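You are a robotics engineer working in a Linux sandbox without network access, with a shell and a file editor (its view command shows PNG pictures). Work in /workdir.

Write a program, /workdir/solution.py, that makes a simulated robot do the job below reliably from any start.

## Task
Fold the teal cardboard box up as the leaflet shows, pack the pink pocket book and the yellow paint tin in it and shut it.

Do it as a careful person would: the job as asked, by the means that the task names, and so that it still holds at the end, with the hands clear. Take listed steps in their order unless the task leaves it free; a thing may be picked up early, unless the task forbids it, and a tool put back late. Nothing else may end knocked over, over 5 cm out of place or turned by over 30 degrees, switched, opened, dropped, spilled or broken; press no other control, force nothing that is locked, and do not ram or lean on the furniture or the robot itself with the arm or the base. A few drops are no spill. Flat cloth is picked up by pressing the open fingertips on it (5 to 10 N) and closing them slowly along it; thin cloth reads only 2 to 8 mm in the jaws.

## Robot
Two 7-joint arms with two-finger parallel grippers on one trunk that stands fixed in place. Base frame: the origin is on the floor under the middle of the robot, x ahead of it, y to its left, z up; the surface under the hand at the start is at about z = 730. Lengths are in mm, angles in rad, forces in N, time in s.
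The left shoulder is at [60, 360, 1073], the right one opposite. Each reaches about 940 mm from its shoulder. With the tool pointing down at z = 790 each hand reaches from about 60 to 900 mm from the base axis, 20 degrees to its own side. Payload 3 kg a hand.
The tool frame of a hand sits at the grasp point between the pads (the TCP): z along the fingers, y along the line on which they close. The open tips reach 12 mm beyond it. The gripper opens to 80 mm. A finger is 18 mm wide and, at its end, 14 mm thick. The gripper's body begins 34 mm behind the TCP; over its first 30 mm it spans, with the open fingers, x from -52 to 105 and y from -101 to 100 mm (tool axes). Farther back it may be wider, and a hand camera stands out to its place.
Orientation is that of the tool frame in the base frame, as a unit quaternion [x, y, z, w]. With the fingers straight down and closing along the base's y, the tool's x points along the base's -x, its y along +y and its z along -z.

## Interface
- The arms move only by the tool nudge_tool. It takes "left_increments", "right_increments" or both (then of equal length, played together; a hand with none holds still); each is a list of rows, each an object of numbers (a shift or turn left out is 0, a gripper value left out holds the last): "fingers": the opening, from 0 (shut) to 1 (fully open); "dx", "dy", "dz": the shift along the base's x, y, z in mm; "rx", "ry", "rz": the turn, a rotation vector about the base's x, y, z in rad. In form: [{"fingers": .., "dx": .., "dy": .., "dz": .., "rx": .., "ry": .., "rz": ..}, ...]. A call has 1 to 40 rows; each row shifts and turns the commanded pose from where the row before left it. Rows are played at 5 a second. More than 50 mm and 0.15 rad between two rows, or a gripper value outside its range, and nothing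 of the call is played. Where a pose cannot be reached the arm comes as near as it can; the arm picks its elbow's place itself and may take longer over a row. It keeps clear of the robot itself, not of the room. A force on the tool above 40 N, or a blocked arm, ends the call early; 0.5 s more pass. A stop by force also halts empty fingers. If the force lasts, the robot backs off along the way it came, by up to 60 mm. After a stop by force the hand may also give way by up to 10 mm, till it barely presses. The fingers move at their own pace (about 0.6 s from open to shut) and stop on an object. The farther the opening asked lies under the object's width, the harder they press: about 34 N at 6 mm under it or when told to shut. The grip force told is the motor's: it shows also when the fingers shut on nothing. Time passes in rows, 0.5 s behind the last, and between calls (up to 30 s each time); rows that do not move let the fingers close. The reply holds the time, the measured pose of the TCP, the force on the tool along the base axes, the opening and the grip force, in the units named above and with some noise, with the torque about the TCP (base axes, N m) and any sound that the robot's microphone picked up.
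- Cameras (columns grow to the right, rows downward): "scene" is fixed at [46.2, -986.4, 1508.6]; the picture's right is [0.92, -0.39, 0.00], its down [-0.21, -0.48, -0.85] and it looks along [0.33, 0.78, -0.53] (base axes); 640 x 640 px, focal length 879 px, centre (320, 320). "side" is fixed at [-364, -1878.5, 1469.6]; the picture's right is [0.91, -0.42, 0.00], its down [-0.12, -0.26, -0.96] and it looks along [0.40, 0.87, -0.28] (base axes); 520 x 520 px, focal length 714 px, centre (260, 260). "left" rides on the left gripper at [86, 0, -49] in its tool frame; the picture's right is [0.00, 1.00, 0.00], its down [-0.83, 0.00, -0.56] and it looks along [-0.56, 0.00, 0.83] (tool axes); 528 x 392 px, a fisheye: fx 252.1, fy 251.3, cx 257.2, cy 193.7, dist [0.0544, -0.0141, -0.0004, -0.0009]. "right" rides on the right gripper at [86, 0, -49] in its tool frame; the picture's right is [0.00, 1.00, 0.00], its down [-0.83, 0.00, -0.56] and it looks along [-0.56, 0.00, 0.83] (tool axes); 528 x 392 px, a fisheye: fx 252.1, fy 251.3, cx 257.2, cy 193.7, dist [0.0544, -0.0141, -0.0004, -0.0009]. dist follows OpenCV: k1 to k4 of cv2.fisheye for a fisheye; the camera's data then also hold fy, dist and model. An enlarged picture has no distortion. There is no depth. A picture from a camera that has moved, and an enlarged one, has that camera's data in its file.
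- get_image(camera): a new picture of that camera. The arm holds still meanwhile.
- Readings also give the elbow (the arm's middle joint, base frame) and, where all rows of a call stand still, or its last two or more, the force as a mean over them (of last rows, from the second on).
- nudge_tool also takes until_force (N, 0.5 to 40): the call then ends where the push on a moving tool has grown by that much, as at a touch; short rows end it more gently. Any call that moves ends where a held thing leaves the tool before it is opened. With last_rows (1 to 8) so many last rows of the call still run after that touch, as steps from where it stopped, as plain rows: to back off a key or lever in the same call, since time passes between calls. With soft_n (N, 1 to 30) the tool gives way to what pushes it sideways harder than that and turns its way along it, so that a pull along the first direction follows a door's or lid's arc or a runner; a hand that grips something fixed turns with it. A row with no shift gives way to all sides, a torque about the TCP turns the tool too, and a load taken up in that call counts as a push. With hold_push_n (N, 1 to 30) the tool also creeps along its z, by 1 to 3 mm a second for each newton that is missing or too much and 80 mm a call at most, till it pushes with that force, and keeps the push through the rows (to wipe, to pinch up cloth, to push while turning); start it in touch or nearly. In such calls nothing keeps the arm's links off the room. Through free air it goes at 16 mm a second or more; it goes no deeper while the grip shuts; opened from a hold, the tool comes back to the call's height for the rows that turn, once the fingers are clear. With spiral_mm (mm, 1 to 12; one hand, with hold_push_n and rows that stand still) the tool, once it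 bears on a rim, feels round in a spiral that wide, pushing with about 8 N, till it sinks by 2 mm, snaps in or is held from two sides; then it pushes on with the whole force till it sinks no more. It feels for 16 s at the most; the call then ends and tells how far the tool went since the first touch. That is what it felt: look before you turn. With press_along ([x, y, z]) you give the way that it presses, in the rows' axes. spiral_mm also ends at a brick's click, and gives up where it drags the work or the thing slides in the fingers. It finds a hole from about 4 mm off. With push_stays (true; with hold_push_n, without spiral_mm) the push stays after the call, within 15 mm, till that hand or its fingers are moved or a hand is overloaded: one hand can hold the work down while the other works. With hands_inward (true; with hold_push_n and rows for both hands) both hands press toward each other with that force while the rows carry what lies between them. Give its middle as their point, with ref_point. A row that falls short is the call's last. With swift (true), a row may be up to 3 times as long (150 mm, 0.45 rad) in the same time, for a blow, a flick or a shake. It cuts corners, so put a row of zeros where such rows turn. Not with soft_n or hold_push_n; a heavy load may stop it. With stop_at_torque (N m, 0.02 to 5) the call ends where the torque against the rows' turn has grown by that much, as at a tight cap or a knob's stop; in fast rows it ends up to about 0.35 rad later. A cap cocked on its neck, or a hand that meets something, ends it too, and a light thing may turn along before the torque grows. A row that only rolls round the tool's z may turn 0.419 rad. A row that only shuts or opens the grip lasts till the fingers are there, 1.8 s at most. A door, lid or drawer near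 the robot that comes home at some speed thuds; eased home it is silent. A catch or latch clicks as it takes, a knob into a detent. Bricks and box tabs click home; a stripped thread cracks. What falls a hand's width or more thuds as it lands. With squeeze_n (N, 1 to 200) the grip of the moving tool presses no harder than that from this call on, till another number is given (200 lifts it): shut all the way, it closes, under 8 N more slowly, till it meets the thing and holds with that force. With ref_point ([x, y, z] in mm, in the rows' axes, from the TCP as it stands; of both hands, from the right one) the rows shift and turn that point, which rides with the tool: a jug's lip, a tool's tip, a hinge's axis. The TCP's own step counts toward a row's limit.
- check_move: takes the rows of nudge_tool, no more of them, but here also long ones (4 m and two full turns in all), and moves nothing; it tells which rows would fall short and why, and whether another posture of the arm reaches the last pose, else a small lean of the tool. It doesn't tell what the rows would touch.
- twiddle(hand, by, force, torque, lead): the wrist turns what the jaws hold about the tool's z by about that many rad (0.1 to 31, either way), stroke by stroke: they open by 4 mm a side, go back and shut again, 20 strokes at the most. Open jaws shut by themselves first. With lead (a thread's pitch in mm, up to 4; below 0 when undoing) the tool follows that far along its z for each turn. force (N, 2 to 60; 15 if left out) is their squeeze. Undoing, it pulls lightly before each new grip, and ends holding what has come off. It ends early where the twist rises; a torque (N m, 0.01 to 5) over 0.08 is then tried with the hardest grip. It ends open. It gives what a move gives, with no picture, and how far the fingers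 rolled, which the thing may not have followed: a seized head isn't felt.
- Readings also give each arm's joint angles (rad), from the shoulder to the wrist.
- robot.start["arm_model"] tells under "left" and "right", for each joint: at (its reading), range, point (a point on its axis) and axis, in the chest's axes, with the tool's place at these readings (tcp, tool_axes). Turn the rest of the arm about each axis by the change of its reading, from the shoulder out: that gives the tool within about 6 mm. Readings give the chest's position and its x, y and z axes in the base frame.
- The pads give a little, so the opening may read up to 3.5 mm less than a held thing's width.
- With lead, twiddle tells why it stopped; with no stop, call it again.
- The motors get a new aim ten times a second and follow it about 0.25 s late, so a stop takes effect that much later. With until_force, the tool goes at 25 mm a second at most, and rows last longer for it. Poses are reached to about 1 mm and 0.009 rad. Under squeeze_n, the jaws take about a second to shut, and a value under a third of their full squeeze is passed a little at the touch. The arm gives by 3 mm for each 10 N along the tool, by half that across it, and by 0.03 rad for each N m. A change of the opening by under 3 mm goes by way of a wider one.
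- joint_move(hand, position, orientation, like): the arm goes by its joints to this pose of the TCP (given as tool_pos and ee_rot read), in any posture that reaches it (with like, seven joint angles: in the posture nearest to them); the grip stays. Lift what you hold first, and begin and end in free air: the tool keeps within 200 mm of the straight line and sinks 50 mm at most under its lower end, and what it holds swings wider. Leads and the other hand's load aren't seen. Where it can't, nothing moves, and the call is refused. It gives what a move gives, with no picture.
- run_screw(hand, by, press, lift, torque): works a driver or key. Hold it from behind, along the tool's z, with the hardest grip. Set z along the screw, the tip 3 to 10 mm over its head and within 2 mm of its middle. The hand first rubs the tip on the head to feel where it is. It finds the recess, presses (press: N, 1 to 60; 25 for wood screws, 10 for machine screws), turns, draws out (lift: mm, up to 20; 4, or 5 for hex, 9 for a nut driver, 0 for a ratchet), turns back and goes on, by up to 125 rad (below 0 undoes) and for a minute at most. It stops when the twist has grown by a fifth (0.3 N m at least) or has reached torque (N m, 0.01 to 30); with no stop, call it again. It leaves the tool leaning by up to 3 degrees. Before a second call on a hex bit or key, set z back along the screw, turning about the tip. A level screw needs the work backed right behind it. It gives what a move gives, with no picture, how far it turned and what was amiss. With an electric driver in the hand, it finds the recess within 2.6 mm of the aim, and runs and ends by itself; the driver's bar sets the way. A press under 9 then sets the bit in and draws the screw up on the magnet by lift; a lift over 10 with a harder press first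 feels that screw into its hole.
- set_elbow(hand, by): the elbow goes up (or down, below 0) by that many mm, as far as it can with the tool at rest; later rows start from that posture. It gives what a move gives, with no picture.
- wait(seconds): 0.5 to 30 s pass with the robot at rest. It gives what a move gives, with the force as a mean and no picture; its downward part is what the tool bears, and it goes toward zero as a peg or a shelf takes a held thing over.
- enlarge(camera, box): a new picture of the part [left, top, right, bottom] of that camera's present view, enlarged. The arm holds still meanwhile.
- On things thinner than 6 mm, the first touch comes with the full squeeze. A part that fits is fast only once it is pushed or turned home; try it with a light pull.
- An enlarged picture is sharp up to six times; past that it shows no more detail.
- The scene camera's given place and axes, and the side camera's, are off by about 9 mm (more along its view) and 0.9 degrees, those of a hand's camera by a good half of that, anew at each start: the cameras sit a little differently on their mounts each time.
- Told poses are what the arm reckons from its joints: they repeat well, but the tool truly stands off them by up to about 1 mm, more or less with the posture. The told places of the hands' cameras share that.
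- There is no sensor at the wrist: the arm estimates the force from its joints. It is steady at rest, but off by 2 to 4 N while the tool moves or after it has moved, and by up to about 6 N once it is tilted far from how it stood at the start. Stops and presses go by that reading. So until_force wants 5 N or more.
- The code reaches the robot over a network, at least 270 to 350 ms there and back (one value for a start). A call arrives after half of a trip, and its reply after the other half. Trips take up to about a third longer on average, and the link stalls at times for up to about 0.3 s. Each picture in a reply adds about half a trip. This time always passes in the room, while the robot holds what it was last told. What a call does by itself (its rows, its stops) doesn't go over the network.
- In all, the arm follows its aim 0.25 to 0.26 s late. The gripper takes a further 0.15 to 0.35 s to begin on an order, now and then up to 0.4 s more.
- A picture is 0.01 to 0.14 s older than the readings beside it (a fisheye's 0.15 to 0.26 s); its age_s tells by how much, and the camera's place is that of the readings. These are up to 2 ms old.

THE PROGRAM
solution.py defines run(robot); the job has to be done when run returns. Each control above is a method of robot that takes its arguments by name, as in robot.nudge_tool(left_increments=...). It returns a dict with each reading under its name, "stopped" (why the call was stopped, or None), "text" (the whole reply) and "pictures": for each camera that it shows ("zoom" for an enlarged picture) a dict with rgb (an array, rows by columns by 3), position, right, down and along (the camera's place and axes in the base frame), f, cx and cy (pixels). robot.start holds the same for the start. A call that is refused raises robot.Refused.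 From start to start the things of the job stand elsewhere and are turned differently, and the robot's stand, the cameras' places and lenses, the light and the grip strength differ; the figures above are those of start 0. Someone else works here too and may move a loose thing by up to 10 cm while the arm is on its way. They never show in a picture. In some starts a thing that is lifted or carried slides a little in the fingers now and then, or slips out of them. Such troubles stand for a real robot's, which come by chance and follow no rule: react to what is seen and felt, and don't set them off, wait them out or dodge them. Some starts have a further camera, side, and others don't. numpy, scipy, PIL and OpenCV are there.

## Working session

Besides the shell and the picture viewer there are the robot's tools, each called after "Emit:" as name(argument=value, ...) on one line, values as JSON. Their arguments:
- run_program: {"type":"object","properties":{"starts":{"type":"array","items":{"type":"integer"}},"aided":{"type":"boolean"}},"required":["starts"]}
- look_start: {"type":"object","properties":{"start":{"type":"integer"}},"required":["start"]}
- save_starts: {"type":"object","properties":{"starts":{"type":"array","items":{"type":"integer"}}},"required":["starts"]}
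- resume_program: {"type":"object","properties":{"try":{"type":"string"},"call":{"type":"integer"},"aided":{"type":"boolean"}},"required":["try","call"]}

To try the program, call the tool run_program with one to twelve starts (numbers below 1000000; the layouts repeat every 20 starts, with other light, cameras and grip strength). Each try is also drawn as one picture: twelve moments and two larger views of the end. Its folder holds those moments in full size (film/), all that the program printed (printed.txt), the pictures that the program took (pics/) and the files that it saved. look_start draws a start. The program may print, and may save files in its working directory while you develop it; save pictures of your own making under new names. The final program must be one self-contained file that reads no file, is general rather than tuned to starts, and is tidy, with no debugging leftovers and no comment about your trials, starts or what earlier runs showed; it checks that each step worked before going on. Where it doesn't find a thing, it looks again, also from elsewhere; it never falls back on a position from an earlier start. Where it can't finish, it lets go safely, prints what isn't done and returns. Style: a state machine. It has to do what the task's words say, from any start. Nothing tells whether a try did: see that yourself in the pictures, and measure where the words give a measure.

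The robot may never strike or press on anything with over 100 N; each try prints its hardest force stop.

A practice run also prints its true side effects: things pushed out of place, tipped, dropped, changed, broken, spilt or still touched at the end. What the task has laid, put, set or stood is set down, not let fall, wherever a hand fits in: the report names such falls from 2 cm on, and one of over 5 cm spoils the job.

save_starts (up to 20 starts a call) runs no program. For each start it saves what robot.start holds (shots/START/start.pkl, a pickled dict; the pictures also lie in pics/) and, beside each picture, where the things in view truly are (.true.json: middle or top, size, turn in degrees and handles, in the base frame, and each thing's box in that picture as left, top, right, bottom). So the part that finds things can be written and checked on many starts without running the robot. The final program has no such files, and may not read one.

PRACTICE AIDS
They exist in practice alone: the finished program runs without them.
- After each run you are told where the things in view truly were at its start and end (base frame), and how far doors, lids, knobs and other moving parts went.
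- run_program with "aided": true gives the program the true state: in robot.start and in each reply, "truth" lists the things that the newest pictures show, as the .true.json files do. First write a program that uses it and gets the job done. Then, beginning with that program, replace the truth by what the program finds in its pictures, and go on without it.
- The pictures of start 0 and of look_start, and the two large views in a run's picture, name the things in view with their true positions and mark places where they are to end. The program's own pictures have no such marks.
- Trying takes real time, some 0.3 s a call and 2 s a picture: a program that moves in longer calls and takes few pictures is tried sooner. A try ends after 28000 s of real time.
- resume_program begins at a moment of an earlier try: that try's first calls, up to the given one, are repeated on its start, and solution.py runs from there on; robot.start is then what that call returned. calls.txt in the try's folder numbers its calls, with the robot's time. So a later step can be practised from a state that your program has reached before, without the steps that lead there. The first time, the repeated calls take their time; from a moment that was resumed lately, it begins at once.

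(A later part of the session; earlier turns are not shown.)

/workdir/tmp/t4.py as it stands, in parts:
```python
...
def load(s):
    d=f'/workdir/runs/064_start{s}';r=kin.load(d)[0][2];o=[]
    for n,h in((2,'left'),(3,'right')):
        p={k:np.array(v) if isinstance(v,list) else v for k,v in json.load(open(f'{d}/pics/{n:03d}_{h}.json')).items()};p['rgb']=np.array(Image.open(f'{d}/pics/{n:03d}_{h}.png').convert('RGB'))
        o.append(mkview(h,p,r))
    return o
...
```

```bash
cd /workdir && for f in s3 e12 e13 e14 e17 e18 e23 s5 s1; do echo "#### $f"; cat src/$f.py; done
```

```text
#### s3
def front(g,x=-56):
    RB=aim(0,6);R=aim(180,-6,4)
    g.go(f=[g.up('f',(0,-40,30)),P((x,-200,80),R,SH)],b=[g.up('b',(30,40,30)),P((0,75,90),RB,78)])
    e,z0=pick(g,'f',(x,-76.6),-Y,103.4,R,outer(R,Y),press(0,75,RB,78,high=70),pre=3.5,top=30)
    R=aim(180,-6);W=52;dy=103.4-e-1
    def F(y,z,w=W): return P((x,y+dy,z),R,w,pad(R,w,Y))
    def arc(a,p=0): return F(-76.6-(103.4-p)*cs(a)-1.5*sn(a)-14,max(3,(103.4-p)*sn(a)-11))
    def top(b,rho=34):
        H=V(-76.6+6.7*sn(b/2),49.5+6.7*cs(b/2));c=H+rho*V(sn(b),cs(b))+1.5*V(-cs(b),sn(b));return c
    g.go(f=[arc(10,-10)]*4+[4,arc(10),40]+[arc(a,np.interp(a,(10,60),(1,4))) for a in range(14,91,5)]);g.show('90')
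    g.go(f=[F(*(top(b,40)-(14,0))) for b in range(20,91,10)]);g.show('top90');g.snap('top90',half=120)
    for b,w in((105,54),(120,48),(135,38),(150,28),(165,19)):
        g.go(f=F(*top(b),w),step=4);g.show('top%d'%b)
    g.snap('165',half=120)
    p=F(*top(180),9.7);g.go(f=[4,p]+[(p[0],R,0)]*5);g.show('pinch')
    g.go(f=let_go(g,'f',30),b=[4,g.up('b',(0,0,12)),40,g.up('b',(0,0,90))]);g.show('done')
#### e12
def run(robot):
    g=Rig(robot)
    g.go(f=[g.up('f'),P((-160,-45,30),aim(-90),SH)],b=[P((100,120,150),aim(90),SH),P((50,45,70),aim(0,4),78)])
    H=lambda z,x=0:P((50+x,45,z),aim(0,4),78)
    g.go(b=down(H,3,-8))
    def trial(tag,R,ref,pre,z,w=SH,step=3.5):
        g.locate()
        F=lambda r,z:P((-81.5-r,-45,z),R,w,ref)
        rz=lambda:V(-81.5-g.point('f',ref)[0],g.point('f',ref)[2])
        try:
            g.go(f=[F(53,12),3,F(53,2.5),1.5,F(53,z),2,F(48,z),1.5,F(48-pre,z+.15*pre)]);a=rz();Fa=g.force('f')
            g.go(f=F(48-pre-.5,7+z+.27*pre),step=step);b=rz();an=g.a('left side');Fb=g.force('f')
            log(tag,'pre',pre,'z',z,'edge',a,np.round(Fa),'lift',b,np.round(Fb),'ang',an,'slip %.1f'%(b[1]-a[1]-48*sn(an)),g.angles()[:18])
        except SystemExit: log(tag,z,'stop');g.go(b=down(H,3,-8))
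        g.go(f=F(53,12))
    for lean in(-6,-2):
        for z in(-.7,0,.7,1.4,2.1):
            R=aim(-90,-lean);trial('outer %d'%lean,R,pad(R,27+SH,X),5,z)
    for z in(-.7,0,.7,1.4):
        R=aim(-90,3,-12);trial('outer pitched',R,pad(R,27+SH,X),5,z)
    g.go(f=P((-150,-45,20),aim(180),SH))
    for lean in(-6,0):
        for z in(-.7,0,.7,1.4):
            trial('narrow %d'%lean,aim(180,-lean),NOSE,5,z)
#### e13
def run(robot):
    g=Rig(robot);x=-56
    g.cmd[ 'f']=(g.cmd['f'][0]-g.R@V(.4,2.3,3.4),g.cmd['f'][1])
    g.go(b=[4,g.up('b',(0,0,6)),20,g.up('b',(10,0,60)),g.up('b',(30,90,80))]);g.show('b off')
    def F(y,z,w,r=0):
        R=aim(180,0,r);return P((x,y,z),R,w,pad(R,w,Y))
    def sh(t): g.show('%s %s'%(t,g.point('f',pad(g.at('f')[1],g.width('f'),Y))),'f')
    g.go(f=[3,F(-50,16,34,4),F(-53,7,32,8)]);sh('low')
    for w,r in((27,8),(23,6.5),(19,5),(15,3),(11,1),(7,0),(3,-1),(0,-2)):
        p=F(-78+max(w,9.7)-18*sn(max(r,0)),8,max(w,9.7),r)
        g.go(f=[(p[0],p[1],w)]*2);sh('%d %d ff%.0f'%(w,r,g.r['right_finger_force']))
    g.go(f=[(*F(-68.3,8,9.7,0)[:2],0)]+[(*F(-68.3,8,9.7,0)[:2],30)]*4);sh('open')
    g.go(f=let_go(g,'f',30));g.show('done')
    g.snap('end',half=120)
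#### e14
def run(robot):
    g=Rig(robot)
    R=aim(180)
    g.go(f=[P((-56,-73,75),R,0),P((0,-73,62),R,0),3,P((0,-73,53),R,0)],b=[g.up('b',(0,60,30)),P((40,260,90),aim(90,0,12),36)]);g.show('above')
    for z in(51,49,47,45,43):
        g.go(f=P((0,-73,z),R,0),step=1);g.show('press %d'%z,'f')
    g.go(f=[4,P((0,-73,60),R,0),40,P((0,-73,100),R,0),P((-60,0,110),aim(-90,0,-8),SH),P((-130,185,90),aim(-90,0,-8),SH)]);g.show('off')
    for h,sx,y,yo in(('f',-1,183,257),('b',1,238,163)):
        o=OT[h];g.locate();lean={'f':-8,'b':16}
        R=aim(90*SG[h],-5*sx,lean[h])
        e,z0=pick(g,h,(77.5*sx,y),sx*X,39.5,R,outer(R,-sx*X),press(-46*sx,yo,aim(90*SG[o],0,lean[o]),36,high=62))
        R=aim(90*SG[h],0,lean[h])
        over(g,h,((77.5+e+1-39.5)*sx,y,z0),sx*X,39.5,R,outer(R,-sx*X),163,6)
        g.go(**{o:[4,g.up(o,(0,0,12)),40,g.up(o,(0,0,70))]});g.show('up')
    g.snap('end',at=(0,150,20))
#### e17
def run(robot):
    g=Rig(robot)
    lean={'f':-10,'b':14}
    g.go(f=P((60,100,110),aim(-90,0,-8),36),b=P((0,260,90),aim(90,0,14),36))
    for h,sx,y,yo in(('b',-1,236,148),('f',1,182,255)):
        g.locate();o=OT[h]
        R=aim(90*SG[h],-5*sx,lean[h])
        e,z0=pick(g,h,(77.5*sx,y),sx*X,39.5,R,outer(R,-sx*X),press(-25*sx,yo,aim(90*SG[o],0,lean[o]),70,high=62))
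        R=aim(90*SG[h],0,lean[h])
        over(g,h,((77.5+e+1-39.5)*sx,y,z0),sx*X,39.5,R,outer(R,-sx*X),163,6)
        g.go(**{o:[4,g.up(o,(0,0,12)),40,g.up(o,(0,0,70))],h:g.up(h,(0,0,10))});g.show('up')
    g.snap('end',at=(0,150,20))
#### e18
def run(robot):
    g=Rig(robot)
    lean={'f':-10,'b':14}
    for h,sx,y,yo in(('f',1,182,255),):
        g.locate();o=OT[h]
        R=aim(90*SG[h],-6*sx,lean[h])
        e,z0=pick(g,h,(77.5*sx,y),sx*X,39.5,R,outer(R,-sx*X),press(-10*sx,yo,aim(90*SG[o],0,lean[o]),40,high=62))
        R=aim(90*SG[h],-4*sx,lean[h])
        over(g,h,((77.5+e+1-39.5)*sx,y,z0),sx*X,39.5,R,outer(R,-sx*X),163,6)
        g.go(**{o:[4,g.up(o,(0,0,12)),40,g.up(o,(0,0,70))],h:g.up(h,(0,0,10))});g.show('up')
    g.locate();R=aim(180,-6,-4)
    g.go(f=P((10,142,65),aim(-90,0,-8),40),b=[P((-30,320,80),aim(90),SH),P((-30,320,80),R,SH)])
    e,z0=pick(g,'b',(-30,267.6),Y,40,R,outer(R,-Y),press(10,142,aim(-90,0,-8),40,high=62))
    R=aim(180,-6,0)
    over(g,'b',(-30,267.6+e+1-40,z0),Y,40,R,outer(R,-Y),90,0)
    g.snap('end',at=(0,150,20))
#### e23
TOP,LEAN=137,20
def run(robot):
    g=Rig(robot);g.cmd['f']=(g.cmd['f'][0]-V(.7,1,10.6),g.cmd['f'][1])
    R=aim(90,0,3);W=30
    g.go(b=[g.up('b',(0,10,20)),P((-25,320,70),R,W)])
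    def F(y,z,x=-25): return P((x,y,z),R,W,(-9,0,TIP))
    def at(a,H,L,ov=9,p=0,**k):
        if a<87: return F(H[0]+(L-p)*cs(a)+1.5*sn(a),max(2.5,H[1]+(L-p)*sn(a)-1.5*cs(a)-ov),**k)
        return F(H[0]+(L-ov)*cs(a)+1.5*sn(a),H[1]+(L-ov)*sn(a)-1.5*cs(a),**k)
    H=(267.6,1.5)
    g.go(b=[at(44,H,40,p=-8),3,at(44,H,40),40]+[at(a,H,40) for a in np.linspace(50,TOP,18)]);g.show('over','b')
    g.wait(6)
    Rf=aim(-90,0,-LEAN)
    g.go(b=[at(a,H,40) for a in np.linspace(TOP-8,55,8)]+[F(295,70)]);g.show('rest','b')
    g.go(f=[4,g.up('f',(0,0,14)),40,g.up('f',(0,0,90)),P((-96,-80,85),Rf,78)])
    g.locate()
    g.go(f=down(lambda z:P((-96,-75.2,z),Rf,78,(0,0,TIP)),52,45));g.show('hold','f')
    def G(t,w,d=22):
        Q=aim(90,0,-t*.55);return P((-76,76.7+153*cs(t)-(d+9)*sn(t),1.5+(153+t/30)*sn(t)+(d+9)*cs(t)),Q,w,(0,0,3))
    g.go(b=[G(0,26,65),15,G(0,26)]+[G(0,0)]*5,squeeze_n=15)
    g.go(b=[G(t,0) for t in np.linspace(3,62,16)]+[G(t,0) for t in np.linspace(56,32,5)]+[G(32,26)]*4+[15,G(32,26,70)])
    def arc(a,p): return F(76.7+(192.4-p)*cs(a),1.5+191*sn(a)-14,34)
    def lid(a,back=0):
        r=np.interp(a,(120,150),(132,105));return F(76.7+back+r*cs(a)+1.5*sn(a),49.4+r*sn(a)-1.5*cs(a),34)
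    g.go(b=[F(290,150,34),arc(14,-12),5,arc(14,0),40]+[arc(a,0) for a in np.linspace(17,90,20)]+[lid(a) for a in np.linspace(94,140,10)]);g.show('140','b')
    for a in(146,152,156,160,164,170,176,180,183):
        g.go(b=lid(a),step=4);g.show(str(a),'b')
        if g.force('b')[2]>12: break
    g.wait(15)
    g.go(b=[2,g.up('b',(0,0,15)),40,g.up('b',(0,50,100))]);g.show('off','b')
    g.go(f=[4,g.up('f',(0,0,14)),40,g.up('f',(60,-60,90))]);g.show('off','f')
    g.wait(30);g.go(b=g.up('b',(0,0,1)));g.show('later','b')
#### s5
def tuck(g,S=45):
    R=aim(90,0,10);W=50
    def F(y,z,x=0): return P((x,y,z),R,W,(-9,0,TIP))
    def lid(f,r=S,deep=0): return F(76.7-r*cs(f)+1.5*sn(f),49.4+r*sn(f)+1.5*cs(f)-deep)
    g.go(b=[8,lid(40,80),lid(38,S,1)]);g.show('slid')
    Rf=aim(-90,0,-10)
    def E(y,z,x=0): return P((x,y,z),Rf,44,(-9,0,TIP))
    g.go(f=[4,g.up('f',(0,0,12)),30,g.up('f',(0,-50,14))]);g.show('free')
    g.go(b=[2]+[lid(f,S,1.5) for f in(32,26,21)]);g.show('21')
    g.go(f=[E(-115,64),E(-95,64),3,E(-86,63)]);g.show('near')
    g.go(f=[3,E(-78,59)]);g.show('78')
    g.go(f=[3,E(-70,56.5),E(-64,56)]);g.show('64')
    g.go(b=[1.5,lid(14,S,3)]);g.show('14')
    g.go(b=[1.5,lid(10,S,3.5)]);g.show('10')
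    g.go(f=[3,E(-72,56),20,E(-90,60)]);g.show('back')
    g.go(b=[1.5,lid(5,S,4)]);g.show('5')
    g.go(b=[1.5,lid(0,S,4)]);g.show('0')
    g.go(f=[E(-80,75),E(-48,70),3,E(-48,50)]);g.show('press')
    g.wait(15)
    g.go(b=[2,g.up('b',(0,0,12)),40,g.up('b',(0,50,100))]);g.show('off')
    for i in range(3): g.go(f=[2,g.up('f',(0,0,8))]);g.show('up','f')
    g.go(f=[4,g.up('f',(0,0,30)),40,g.up('f',(0,-60,90))]);g.show('off','f')
    g.wait(30);g.go(b=g.up('b',(0,0,1)));g.show('later','b')
#### s1
SG={'f':-1,'b':1};OT={'f':'b','b':'f'}
SH=6
def outer(R,d): return pad(R,27+SH,d)
def pick_side(g,h,edge=129.5,L=48,yc=0,top=54):
    s=SG[h];o=OT[h]
    RH=aim(-90*s,0,-12*s);H=lambda z:P((-30*s,yc-24*s,z),RH,60)
    R=aim(90*s,-8*s,12*s);ref=outer(R,-s*X);y=yc+24*s;F=lambda x,z:P((x*s,y,z),R,SH,ref)
    g.go(**{o:[H(35),12,H(10),3,H(0),1.2,H(-4.5)],h:[F(edge+6,35),12,F(edge+6,7),3,F(edge+6,-4),F(edge+6,-4),F(edge+6,-4),2,F(edge-4,-4)]});g.show('edge')
    e,_,z0=g.point(h,ref);e*=s;log('edge',e,z0);z0=max(z0,-1)
    pre=4.5;hx=e-L
    def arc(a): return F(hx+(L-pre)*cs(a)+1.5*sn(a),z0+(L-pre)*sn(a))
    g.go(**{h:[arc(a) for a in np.arange(-3,top,4)]});g.show('picked')
    g.go(**{h:[arc(a) for a in(45,37,29)]+[F(hx+L+2,z0+20),F(hx+L+4,35)],o:[H(-4.5)]*5+[H(0),H(10),H(35)]});g.show('rest')
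def squeeze(g,hx=81.5,L=48,yc=0,tops=(140,145,150),hold=10):
    def at(h,a,out=0,up=0):
        s=SG[h];R=aim(90*s,0,12*s);ov=9
        if a<87: p=(hx+L*cs(a)+1.5*sn(a),1.5+L*sn(a)-1.5*cs(a)-ov)
        else: p=(hx+(L-ov)*cs(a)+1.5*sn(a),1.5+(L-ov)*sn(a)-1.5*cs(a))
        return P((s*(p[0]+out),yc+24*s,max(2.5,p[1])+up),R,SH,outer(R,-s*X))
    g.go(**{h:[at(h,0,5,30),12,at(h,0,5),3]+[at(h,a) for a in range(10,50,5)] for h in 'fb'});g.show('45')
    g.go(**{h:[at(h,a) for a in range(50,91,8)] for h in 'fb'});g.show('90')
    g.go(**{h:[at(h,a) for a in range(98,131,8)] for h in 'fb'});g.show('130')
    for a in tops:
        g.go(**{h:at(h,a) for h in 'fb'});g.show(str(a))
    g.wait(hold);g.show('held')
    g.go(**{h:[at(h,a) for a in range(tops[-1]-10,69,-10)]+[at(h,70,0,50)] for h in 'fb'});g.show('end')

def drag(g,dx,dy,dyaw):
    W={}
    for h,y in(('f',-20),('b',200)):
        R=aim(90*SG[h]);n=int(max(np.hypot(dx,dy)/8,abs(dyaw)/2.5))+1
        def at(t,z): 
            Q=rot(Z,dyaw*t);return P(Q@V(0,y,z)+t*V(dx,dy,0),Q@R,SH)
        W[h]=[at(0,40),12,at(0,10),3,at(0,4),1.5,at(0,0),at(0,0),40]+[at(k/n,0) for k in range(1,n+1)]+[at(1,0),at(1,8),at(1,40)]
    g.go(**{h:W[h][0] for h in W});g.go(**{h:W[h][1:] for h in W});g.show('dragged')
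```

```bash
cd /workdir && for f in mock.py kin.py clear.py off.py mk.sh m.sh mont.py tmp/t4.py src/e25.py; do echo "#### $f"; cat $f; done
```

```text
#### mock.py
"""dry run of solution.py against a kinematic stand-in, to catch Python errors and arm conflicts"""
import sys,os,pickle,runpy,glob,json,numpy as np
from scipy.spatial.transform import Rotation as Rot
sys.path.insert(0,'/workdir')
import kin,clear
st=pickle.load(open('/workdir/shots/16/start.pkl','rb'))
tr=json.load(open('/workdir/shots/16/pics/000_scene.true.json'))['things']
st=dict(st,truth=tr)
if os.environ.get('FROM'):
    d,i=os.environ['FROM'].split(':');st.update(kin.load(glob.glob('/workdir/runs/%s*'%d)[0])[int(i)-1][2])
have={t['name'] for t in st['truth']}
for t in st['truth']:
    if t['name'].endswith('back wall') and os.environ.get('BW'): t['now']=90
for n in('left back ear','left lid wing','right lid wing'):
    if 'teal cardboard box '+n not in have: st['truth'].append({'name':'teal cardboard box '+n,'now':0,'pivot':[0,0,0]})
class R:
    class Refused(Exception): pass
    def __init__(s): s.start=st;s.s={k:v for k,v in s.start.items() if k!='pictures'};s.s.update(text='',stopped=None);s.t=0;s.n=0;s.out=[]
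    def nudge_tool(s,**k):
        n=max(len(k.get(h+'_increments',[])) for h in('left','right'));best=(999,);s.n+=1
        for i in range(n):
            for h in('left','right'):
                if h+'_increments' not in k: continue
                w=k[h+'_increments'][i]
                s.s[h+'_tool_pos']=np.array(s.s[h+'_tool_pos'])+[w.get(a,0) for a in('dx','dy','dz')]
                Q=Rot.from_rotvec([w.get(a,0) for a in('rx','ry','rz')])*Rot.from_quat(s.s[h+'_ee_rot']);s.s[h+'_ee_rot']=Q.as_quat()
                if 'fingers' in w: s.s[h+'_width']=80*w['fingers']
                s.s[h+'_joint angles'],e=kin.ik(h,s.s[h+'_joint angles'],s.s[h+'_tool_pos'],Q.as_matrix())
                if e>2e-3 and i==n-1: s.out.append('c%d %s unreachable'%(s.n,h))
            if i%3==2 or i==n-1: best=min(best,clear.gap(s.s['left_joint angles'],s.s['left_width'],s.s['right_joint angles'],s.s['right_width']))
        if best[0]<float(os.environ.get('GAP',25)): s.out.append('c%d %.0f %s/%s'%(s.n,*best))
        s.t+=.9+.2*n
        return dict(s.s)
    def wait(s,seconds): s.t+=seconds;s.n+=1;return dict(s.s)
    def get_image(s,camera): s.n+=1;return {'pictures':{camera:st['pictures'].get(camera,st['pictures']['scene'])},'text':'','stopped':None}
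    def enlarge(s,camera,box): s.n+=1;return {'pictures':{'zoom':st['pictures']['scene']},'text':'','stopped':None}
os.makedirs('/tmp/mock',exist_ok=True);os.chdir('/tmp/mock')
r=R();runpy.run_path('/workdir/solution.py')['run'](r);print('mock ok, %.0f s'%r.t,'; '.join(r.out))
print(np.round(r.s['left_joint angles'],2).tolist(),np.round(r.s['right_joint angles'],2).tolist())
#### kin.py
import numpy as np,pickle
from scipy.spatial.transform import Rotation as Rot
np.set_printoptions(precision=2,suppress=True,linewidth=200)
A=[0,0,0,82.5,-82.5,0,88];D=[333,0,316,0,384,0,0];AL=np.array([0,-1,1,1,-1,1,1])*np.pi/2
LO=np.array([-2.862,-1.728,-2.862,.105,-2.862,-.576,-3.648]);HI=np.array([2.862,1.728,2.862,3.037,2.862,3.124,2.077])
def std(h,q):
    s=1 if h=='right' else -1
    return np.array([s*q[0],q[1],s*q[2],-q[3],s*q[4],np.pi-q[5],s*q[6]])
def frames(h,q):
    T=np.eye(4);T[:3,3]=(60,-360 if h=='right' else 360,740);out=[]
    for a,d,al,t in zip(A,D,AL,std(h,q)):
        ca,sa,c,s=np.cos(al),np.sin(al),np.cos(t),np.sin(t)
        T=T@np.array([[c,-s,0,a],[s*ca,c*ca,-sa,-d*sa],[s*sa,c*sa,ca,d*ca],[0,0,0,1]]);out.append(T)
    out.append(T@np.array([[-1,0,0,0],[0,-1,0,0],[0,0,1,207],[0,0,0,1.]]))
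    return out
def ik(h,q,p,R,it=30,W=np.ones(7)):
    q=np.array(q,float);s=1 if h=='right' else -1;sg=np.array([s,1,s,-1,s,-1,s])
    for _ in range(it):
        F=frames(h,q);T=F[-1]
        e=np.r_[(p-T[:3,3])/1000,Rot.from_matrix(R@T[:3,:3].T).as_rotvec()]
        if np.abs(e).max()<1e-4:break
        J=np.array([np.r_[np.cross(f[:3,2],T[:3,3]-f[:3,3])/1000,f[:3,2]] for f in F[:7]]).T*sg*W
        q=np.clip(q+W*(J.T@np.linalg.solve(J@J.T+1e-5*np.eye(6),e)),LO,HI)
    return q,np.abs(e).max()
def load(d):
    out=[];f=open(d+'/trace.pkl','rb')
    while True:
        try: out.append(pickle.load(f))
        except EOFError: return out
#### clear.py
from kin import *
from scipy.spatial.distance import cdist
def caps(a,b,r,d=12):
    a,b=np.array(a,float),np.array(b,float);n=int(np.linalg.norm(b-a)/d)+2
    return np.c_[np.linspace(a,b,n),np.full(n,r)]
def boxs(lo,hi,r=8):
    ax=[np.linspace(l+r,h-r,max(1,int((h-l-2*r)/9)+2)) for l,h in zip(lo,hi)]
    P=np.stack(np.meshgrid(*ax),-1).reshape(-1,3)
    k=np.zeros(len(P),bool)
    for i in range(3): k|=(P[:,i]==ax[i][0])|(P[:,i]==ax[i][-1])
    return np.c_[P[k],np.full(k.sum(),r)]
PARTS=[('elbow',3,caps((0,0,-60),(0,0,60),60)),('fore',4,np.r_[caps((0,0,-330),(0,0,-190),55),caps((0,40,-170),(0,85,-60),40)]),('bulge',4,caps((0,55,0),(0,85,0),49)),
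 ('l6',5,caps((0,0,0),(80,0,0),49)),('wrist',6,caps((0,0,-45),(0,0,75),46)),('pilot',6,caps((0,0,78),(0,60,78),28)),
 ('body',7,np.r_[boxs((-20,-101,-60),(20,101,-34)),boxs((-27,-101,-100),(27,101,-52),14)]),('block',7,boxs((-52,-15,-82),(-25,15,-44))),
 ('cam',7,np.r_[caps((25,0,-85),(85,0,-72),9),caps((91,-4,-67),(91,4,-67),17)])]
def cloud(h,q,w):
    F=frames(h,q);o=[];n=[]
    fing=np.concatenate([np.r_[caps((0,s*(w/2+7),4),(0,s*(w/2+7),-4),8.5),caps((0,s*(w/2+9),-8),(0,s*(w/2+15),-26),10)] for s in(-1,1)])
    for name,i,S in PARTS+[('finger',7,fing)]:
        if h=='left' and name in('fore','bulge','pilot'): S=S*[1,-1,1,1]
        o.append(np.c_[S[:,:3]@F[i][:3,:3].T+F[i][:3,3],S[:,3]]);n+=[name]*len(S)
    return np.concatenate(o),n
def gap(ql,wl,qr,wr):
    a,na=cloud('left',ql,wl);b,nb=cloud('right',qr,wr)
    D=cdist(a[:,:3],b[:,:3])-a[:,3:]-b[:,3];i,j=np.unravel_index(D.argmin(),D.shape)
    return D[i,j],na[i],nb[j]
if __name__=='__main__':
    import sys
    for d in sys.argv[1:]:
        try: tr=load(d)
        except Exception: continue
        o=[(*gap(r['left_joint angles'],r['left_width'],r['right_joint angles'],r['right_width']),i+1,'other arm' in r['text'],bool(r['stopped'])) for i,(n,k,r) in enumerate(tr) if 'left_width' in r]
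        if o: print(d,'min %.0f %s %s call %d'%min(o)[:4],['%.0f %s %s c%d %s'%(*x[:4],'guard' if x[4] else 'stop') for x in o if x[4] or x[5]][:4])
#### off.py
"""offline helpers"""
import pickle,glob,time,sys,os
sys.path.insert(0,"/workdir")
from PIL import Image
for f in('a_head','b_box','c_view'): exec(compile(open('/workdir/p/%s.py'%f).read(),f,'exec'))
np.set_printoptions(precision=2,suppress=True,linewidth=200)
Pose=namedtuple('Pose','place axes width')
def mkview(h,pic,r,mount=np.zeros(6)):
    return View(h,pic,Pose(vec(*r[h+'_tool_pos']),Rotation.from_quat(r[h+'_ee_rot']).as_matrix(),r[h+'_width']),mount)
def truebox(T):
    T={k.replace('teal cardboard box','').strip() or 'box':v for k,v in T.items()}
    b=T['box'];M={'left side':(-81.5,0),'right side':(81.5,0),'front wall':(0,-76.6),'back wall':(0,76.7)}
    if abs(T.get('back wall',{}).get('now',9))<2:
        M['lid']=(0,124.6)
        if abs(T.get('lid',{}).get('now',9))<2: M['lid flap']=(0,267.6)
    if abs(T.get('front wall',{}).get('now',9))<1: M['wall top']=(0,-124.6);M['inner wall']=(0,-131.3)
    a=np.array([0j]+[complex(*M[k]) for k in M if k in T]);q=np.array([complex(*b['centre'][:2])]+[complex(*T[k]['pivot'][:2]) for k in M if k in T])
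    e=np.sum((q-q.mean())*np.conj(a-a.mean()))+3000*np.exp(1j*np.radians(b['yaw']));e/=abs(e);o=q.mean()-e*a.mean()
    st={'x':o.real,'y':o.imag,'yaw':np.degrees(np.angle(e))};m=1 if e.real>0 else -1
    N={'front wall':'front','wall top':'top','inner wall':'inner','back wall':'back','lid':'lid','lid flap':'flap'}
    for w,s in(('left',-m),('right',m)): N.update({w+' side':('side',s),w+' front ear':('ear',s,-1),w+' back ear':('ear',s,1),w+' lid wing':('wing',s)})
    for k,n in N.items():
        if k in T: st[n]=T[k]['now']
    return st
def draw(views,box,outs,name='tmp/a.png',cols=3,k=1.2):
    ims=[]
    for v,o in zip(views,outs):
        im=cv2.resize(np.clip(v.picture['rgb']*1.4,0,255).astype('u1'),None,fx=k,fy=k,interpolation=cv2.INTER_CUBIC)
        e=o.errors(box.frames())
        for t,n,x in zip(o.targets,o.normals,e):
            a=(t+.5)*k-.5;cv2.line(im,tuple((a*16).astype(int)),tuple(((a+n*x*10)*16).astype(int)),(255,0,0) if abs(x)>1.2 else (255,255,0),1,cv2.LINE_AA,4)
        ims.append(im)
    while len(ims)%cols: ims.append(ims[0]*0)
    Image.fromarray(np.vstack([np.hstack(ims[i:i+cols]) for i in range(0,len(ims),cols)])).save('/workdir/'+name)
#### mk.sh
#!/bin/bash
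cd /workdir; cat $(for f in "$@"; do echo src/$f.py; done) > solution.py; python3 mock.py 2>&1 | tail -5
#### m.sh
#!/bin/bash
cd /workdir; W=260 ./l.sh $@ | sed -E 's/ (iw|lbe|ls|rbe|rfe|lfe|rs|wt|fw)=(8[5-9]|9[0-2])//g'
#### mont.py
import sys
from PIL import Image, ImageDraw
def mont(files,out,cols=3,w=None,rot=0):
    ims=[Image.open(f).convert('RGB') for f in files]
    if rot: ims=[i.rotate(rot,expand=True) for i in ims]
    if w: ims=[i.resize((w,int(i.height*w/i.width)),Image.LANCZOS) for i in ims]
    W=max(i.width for i in ims);H=max(i.height for i in ims)
    rows=(len(ims)+cols-1)//cols
    M=Image.new('RGB',(W*cols,H*rows))
    for k,i in enumerate(ims):
        ImageDraw.Draw(i).text((3,3),files[k].split('/')[-1][:-4],fill=(255,255,0))
        M.paste(i,(W*(k%cols),H*(k//cols)))
    M.save(out)
if __name__=='__main__':
    mont(sys.argv[5:],sys.argv[1],int(sys.argv[2]),int(sys.argv[3]) or None,int(sys.argv[4]))
#### tmp/t4.py
exec(open('/workdir/off.py').read())
import json,kin
def load(s):
    d=f'/workdir/runs/064_start{s}';r=kin.load(d)[0][2];o=[]
    for n,h in((2,'left'),(3,'right')):
        p={k:np.array(v) if isinstance(v,list) else v for k,v in json.load(open(f'{d}/pics/{n:03d}_{h}.json')).items()};p['rgb']=np.array(Image.open(f'{d}/pics/{n:03d}_{h}.png').convert('RGB'))
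        o.append(mkview(h,p,r))
    return o
if __name__=='__main__':
  rows=[]
  for s in(1,4,5,7,8):
    row=[]
    for v in load(s):
        c=v.colours(GRID)+1;seen=v.sees(GRID);b=search_blank([v])
        c=np.stack([cv2.GaussianBlur(x,(0,0),1) for x in c])
        ch=np.log(c[1:]/c[0]);k=seen&(abs(GRID[...,0]-b['x'])<60)&(abs(GRID[...,1]-100)<380)&(ch[1]<.2)
        ref=np.median(ch[:,k],1);d=ch-ref[:,None,None]
        row+=[np.moveaxis(c,0,-1)*seen[...,None]]+[np.repeat((128+x*g)[...,None],3,2) for x,g in zip(d,(700,250))]
    rows.append(np.hstack(row))
  Image.fromarray(np.clip(np.vstack(rows),0,255).astype('u1')).resize((1728,1200)).save('/workdir/tmp/a.png')
#### src/e25.py
def run(robot):
    g=Rig(robot);c=g.c.copy();mid=c+g.R@V(0,60,0)
    g.c=V(0,0,730);g.R=np.eye(3);g.M=np.eye(3);g.H={'f':'right','b':'left'}
    out=[]
    def shoot():
        for h in('left','right'):
            r=g.call('get_image',camera=h);out.append((h,r['pictures'][h],{k:v for k,v in g.r.items() if k!='pictures'}))
    g.go(f=[g.up('f',(-30,0,30)),(V(330,-190,350),aim(180,14),6)],b=[g.up('b',(-30,-20,30)),(V(330,190,350),aim(180,14),6)]);shoot()
    x=min(mid[0],g.T['box leaflet']['centre'][0]-280)
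    g.go(f=(V(x,mid[1]-130,210),aim(-90,0,0),6),b=(V(x,mid[1]+130,210),aim(90,0,0),6));shoot()
    g.go(f=(V(x-40,c[1]-90,110),aim(-90,0,-12),6),b=(V(x+20,c[1]+90,110),aim(90,0,12),6));shoot()
    g.go(f=(V(x,-130,250),aim(-135,0,0),80),b=(V(x+30,300,230),aim(180,20,0),80));shoot()
    pickle.dump((out,g.T),open('out.pkl','wb'))
```

View /workdir/start0/pics/000_scene.png

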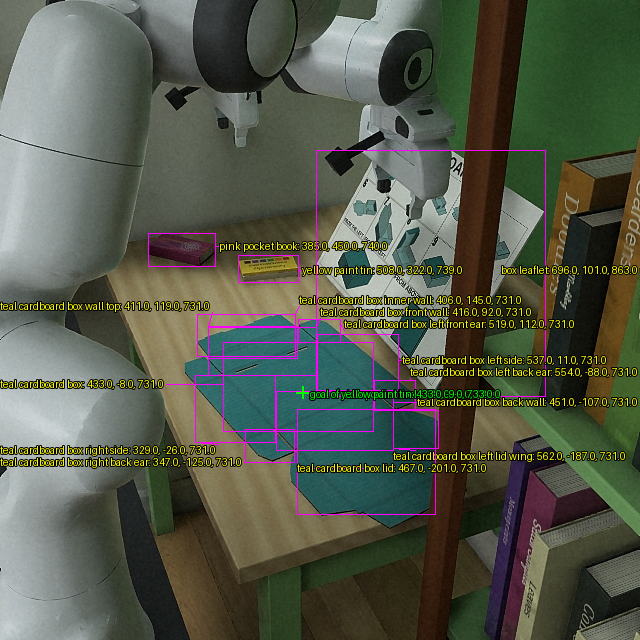

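```bash
cd /workdir && python3 - <<'E'
import json,numpy as np,pickle
for s in range(20):
    T={}
    import glob
    for f in glob.glob(f'shots/{s}/pics/*.true.json'):
        for t in json.load(open(f))['things']: T[t['name']]=t
    if s==0:
        print([k for k in T if 'teal' not in k]); print(T['pink pocket book'])
    def g(n):
        t=T.get(n)
        return '%4.0f %4.0f %4.0f'%(*t['centre'][:2],t['yaw']) if t else '   -    -    -'
    oth=[(k[:12],*np.round(t['centre'][:2]).astype(int).tolist()) for k,t in T.items() if 'teal' not in k and k not in('pink pocket book','yellow paint tin','box leaflet')]
    st=pickle.load(open(f'shots/{s}/start.pkl','rb'))
    print('%2d'%s,'box',g('teal cardboard box'),'| book',g('pink pocket book'),'| tin',g('yellow paint tin'),'| leaf',g('box leaflet'),oth,'side' in st['pictures'])
E
```

```text
['pink pocket book', 'yellow paint tin', 'box leaflet']
{'name': 'pink pocket book', 'centre': [385.0, 450.0, 740.0], 'size': [110.0, 54.0, 21.0], 'yaw': -47.0, 'tilt': 0, 'foot_top_z': [730.0, 751.0], 'box': [217, -31, 347, 85]}
 0 box  433   -8 -170 | book  385  450  -47 | tin  508  322  170 | leaf  696  101  -89 [] True
 1 box  443  -55   10 | book  558  314  -97 | tin  429  437 -118 | leaf    -    -    - [] True
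 2 box  547   40  147 | book  461  437  124 | tin  500  274   35 | leaf    -    -    - [] True
 3 box  469   57 -166 | book  351  377  121 | tin  537  371  111 | leaf  742  148  -94 [] True
 4 box  544  -13   39 | book  524  367  -94 | tin  712  424  138 | leaf    -    -    - [] True
 5 box  523  -18   24 | book  474  348 -152 | tin  503  467  -58 | leaf    -    -    - [] True
 6 box  429  -12    5 | book  390  406  140 | tin  521  395  -83 | leaf  724  101  -90 [] True
 7 box  417  -25   -1 | book  344  416 -120 | tin  488  416   17 | leaf    -    -    - [] True
 8 box  478  -91   -5 | book  467  407  -69 | tin  599  356  105 | leaf    -    -    - [] True
 9 box  587   21  134 | book  443  374 -128 | tin  608  332   35 | leaf    -    -    - [] True
10 box  473    3   16 | book  328  425 -173 | tin  672  416  107 | leaf  731   35  -94 [] True
11 box  476  -94   -7 | book  380  308   -3 | tin  417  420   97 | leaf  785   35  -80 [('brown sample', 679, -412)] True
12 box  368   -9  -19 | book  385  350  110 | tin  609  325 -107 | leaf  667  -14  -95 [] True
13 box  618  -23   44 | book  724  362  -19 | tin  605  468  167 | leaf    -    -    - [] True
14 box  379  -26    4 | book  283  337  177 | tin  506  461   80 | leaf  657  141  -76 [] True
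15 box  454   91 -168 | book  503  390  -37 | tin  690  389 -134 | leaf    -    -    - [] True
16 box  464  -48    3 | book  451  388   88 | tin  569  335  -33 | leaf  810  -33  -80 [] True
17 box  579  -40   24 | book  538  355  -80 | tin  667  391 -125 | leaf    -    -    - [] True
18 box  411   -2   20 | book  339  469 -156 | tin  547  434  108 | leaf  712   35  -82 [] True
19 box  581   10 -173 | book  504  386  -94 | tin  447  254   91 | leaf    -    -    - [] True
```

```bash
cd /workdir && ls runs | head -5; ls runs/001*/ runs/001*/pics | head -40; ls tmp
```

```text
002_start12
003_start0
004_start6
005_start6
006_start6
a.png
b.png
comp.py
g1.py
geo.py
m0.png
m12.png
m18.png
m6.png
ov.py
rect.png
rect.py
rect0.png
sil.py
summ.py
t1.py
t2.py
t3.py
t4.py
top.pyls: cannot access 'runs/001*/': No such file or directory
ls: cannot access 'runs/001*/pics': No such file or directory
```

```bash
cd /workdir && ls runs/002*/ runs/002*/pics runs/003*/ runs/003*/pics pics | head -60
```

```text
pics:

runs/002_start12/:
calls.txt
film
film.png
pics
printed.txt
sc.png
solution.py

runs/002_start12/pics:
000_left.json
000_left.png
000_right.json
000_right.png
000_scene.json
000_scene.png
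000_side.json
000_side.png
002_scene.json
002_scene.png

runs/003_start0/:
calls.txt
film
film.png
out.pkl
pics
printed.txt
solution.py

runs/003_start0/pics:
000_left.json
000_left.png
000_right.json
000_right.png
000_scene.json
000_scene.png
000_side.json
000_side.png
002_right.json
002_right.png
003_zoom.json
003_zoom.png
004_zoom.json
004_zoom.png
005_zoom.json
005_zoom.png
006_zoom.json
006_zoom.png
007_zoom.json
007_zoom.png
009_zoom.json
009_zoom.png
011_right.json
011_right.png
012_zoom.json
012_zoom.png
013_zoom.json
```

View /workdir/runs/003_start0/pics/003_zoom.png

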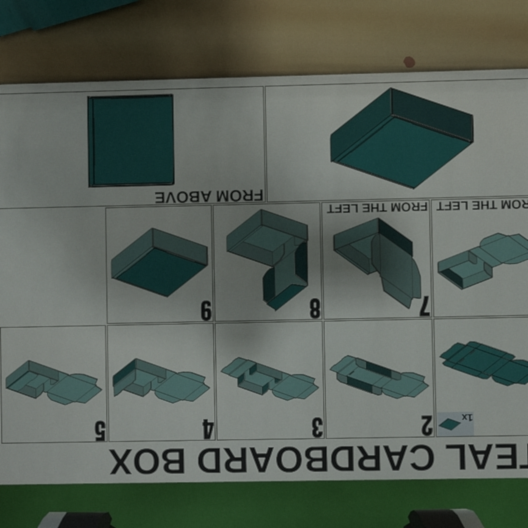

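```bash
cd /workdir && cat src/e26.py; python3 mont.py tmp/a.png 3 528 0 shots/{0,3,7,13,15,18}/pics/000_left.png runs/064_start6/pics/0{02_left,03_right,11_left}.png
```

```text
def run(robot):
    g=Rig(robot);out=[]
    def shoot():
        for h in('left','right'):
            r=g.call('get_image',camera=h);out.append((h,r['pictures'][h],{k:v for k,v in g.r.items() if k!='pictures'}))
    g.go(f=[g.up('f',(0,-30,60)),(V(0,-90,170),aim(-90),6)],b=[g.up('b',(0,0,60)),(V(0,230,170),aim(90),6)]);shoot()
    g.go(f=(V(-110,-70,90),aim(-90,0,-12),6),b=(V(110,100,90),aim(90,0,12),6));shoot()
    g.go(f=(V(-20,-70,150),aim(180,0,0),6),b=(V(0,260,130),aim(180,0,0),6));shoot()
    pickle.dump((out,g.T),open('out.pkl','wb'))Traceback (most recent call last):
  File "/workdir/mont.py", line 15, in <module>
    mont(sys.argv[5:],sys.argv[1],int(sys.argv[2]),int(sys.argv[3]) or None,int(sys.argv[4]))
    ~~~~^^^^^^^^^^^^^^^^^^^^^^^^^^^^^^^^^^^^^^^^^^^^^^^^^^^^^^^^^^^^^^^^^^^^^^^^^^^^^^^^^^^^^
  File "/workdir/mont.py", line 4, in mont
    ims=[Image.open(f).convert('RGB') for f in files]
         ~~~~~~~~~~^^^
    fp = builtins.open(filename, "rb")
FileNotFoundError: [Errno 2] No such file or directory: 'runs/064_start6/pics/011_left.png'
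```

View /workdir/tmp/a.png

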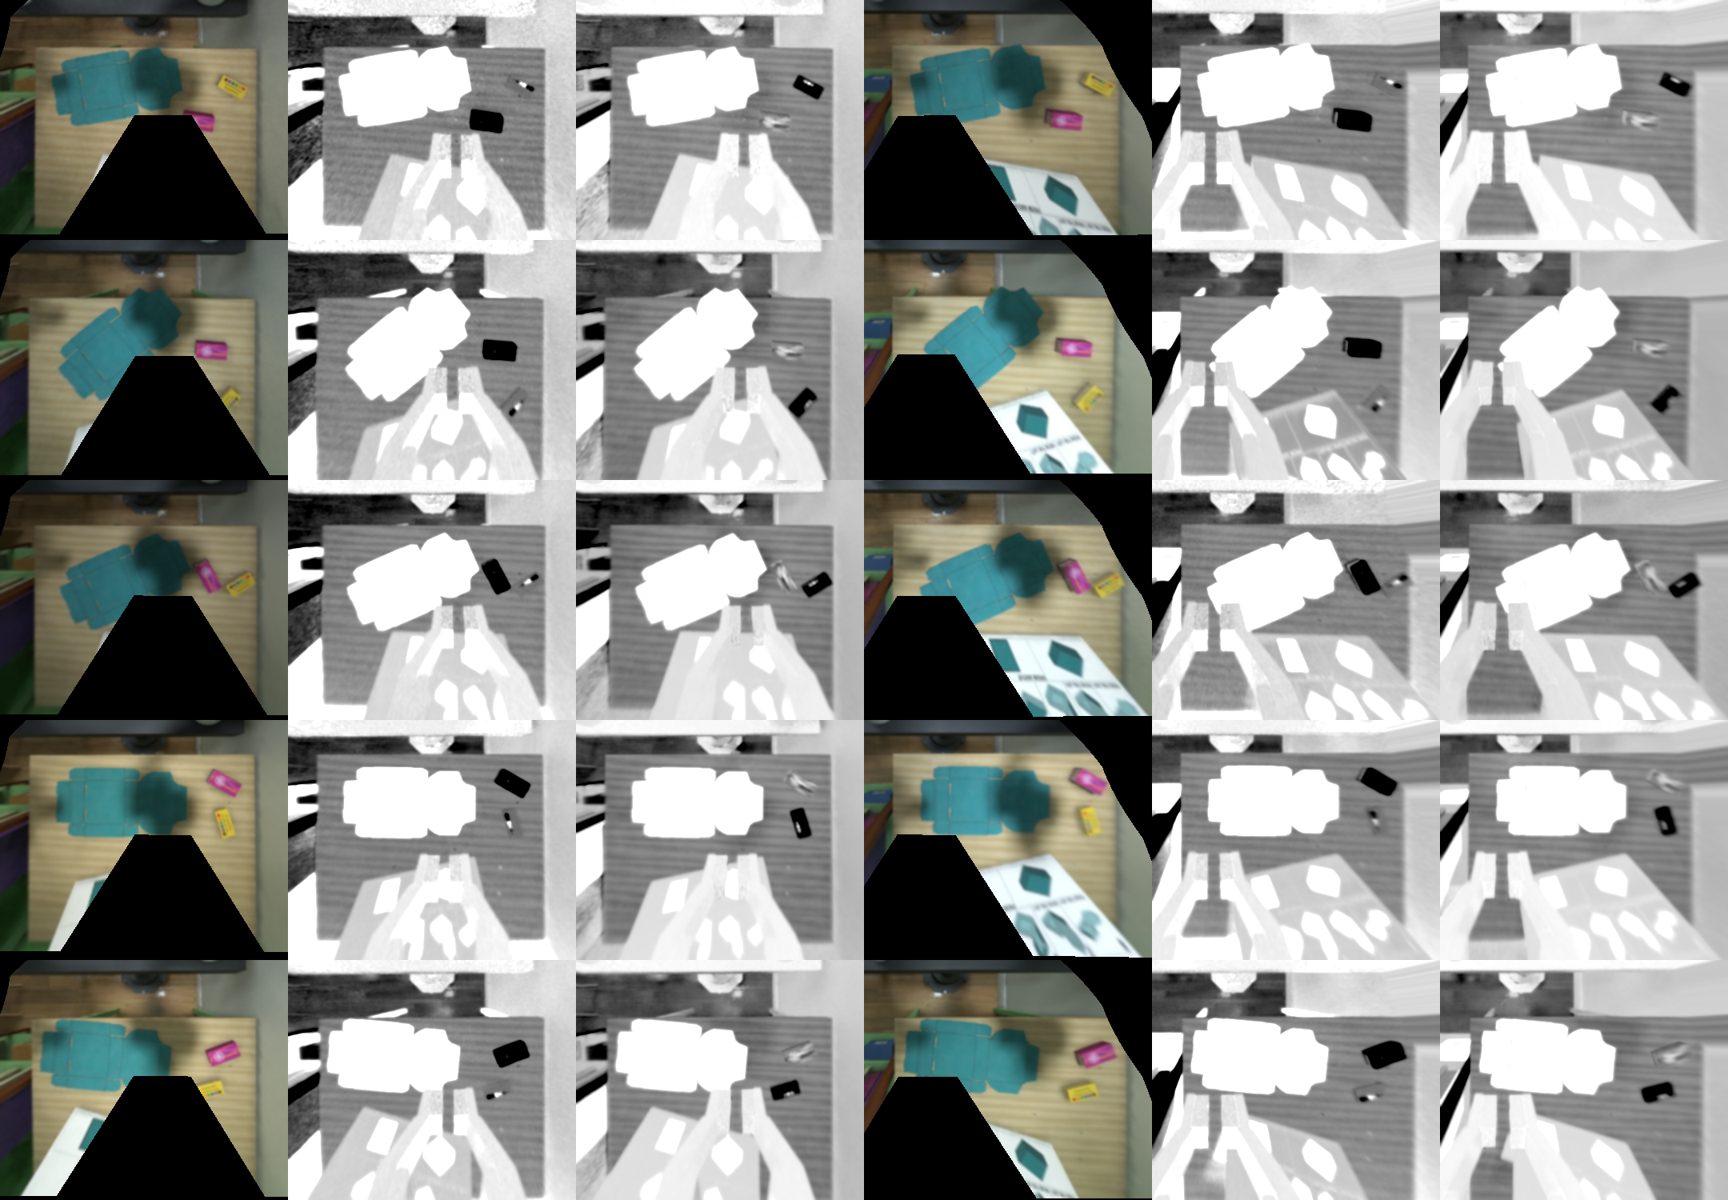

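```bash
cd /workdir && python3 mont.py tmp/a.png 3 480 0 shots/{3,7,13,18}/pics/000_left.png $(ls runs/064_start{6,10}/pics/*_left.png | sed -n '5p;10p')
```

```text
(no output)
```

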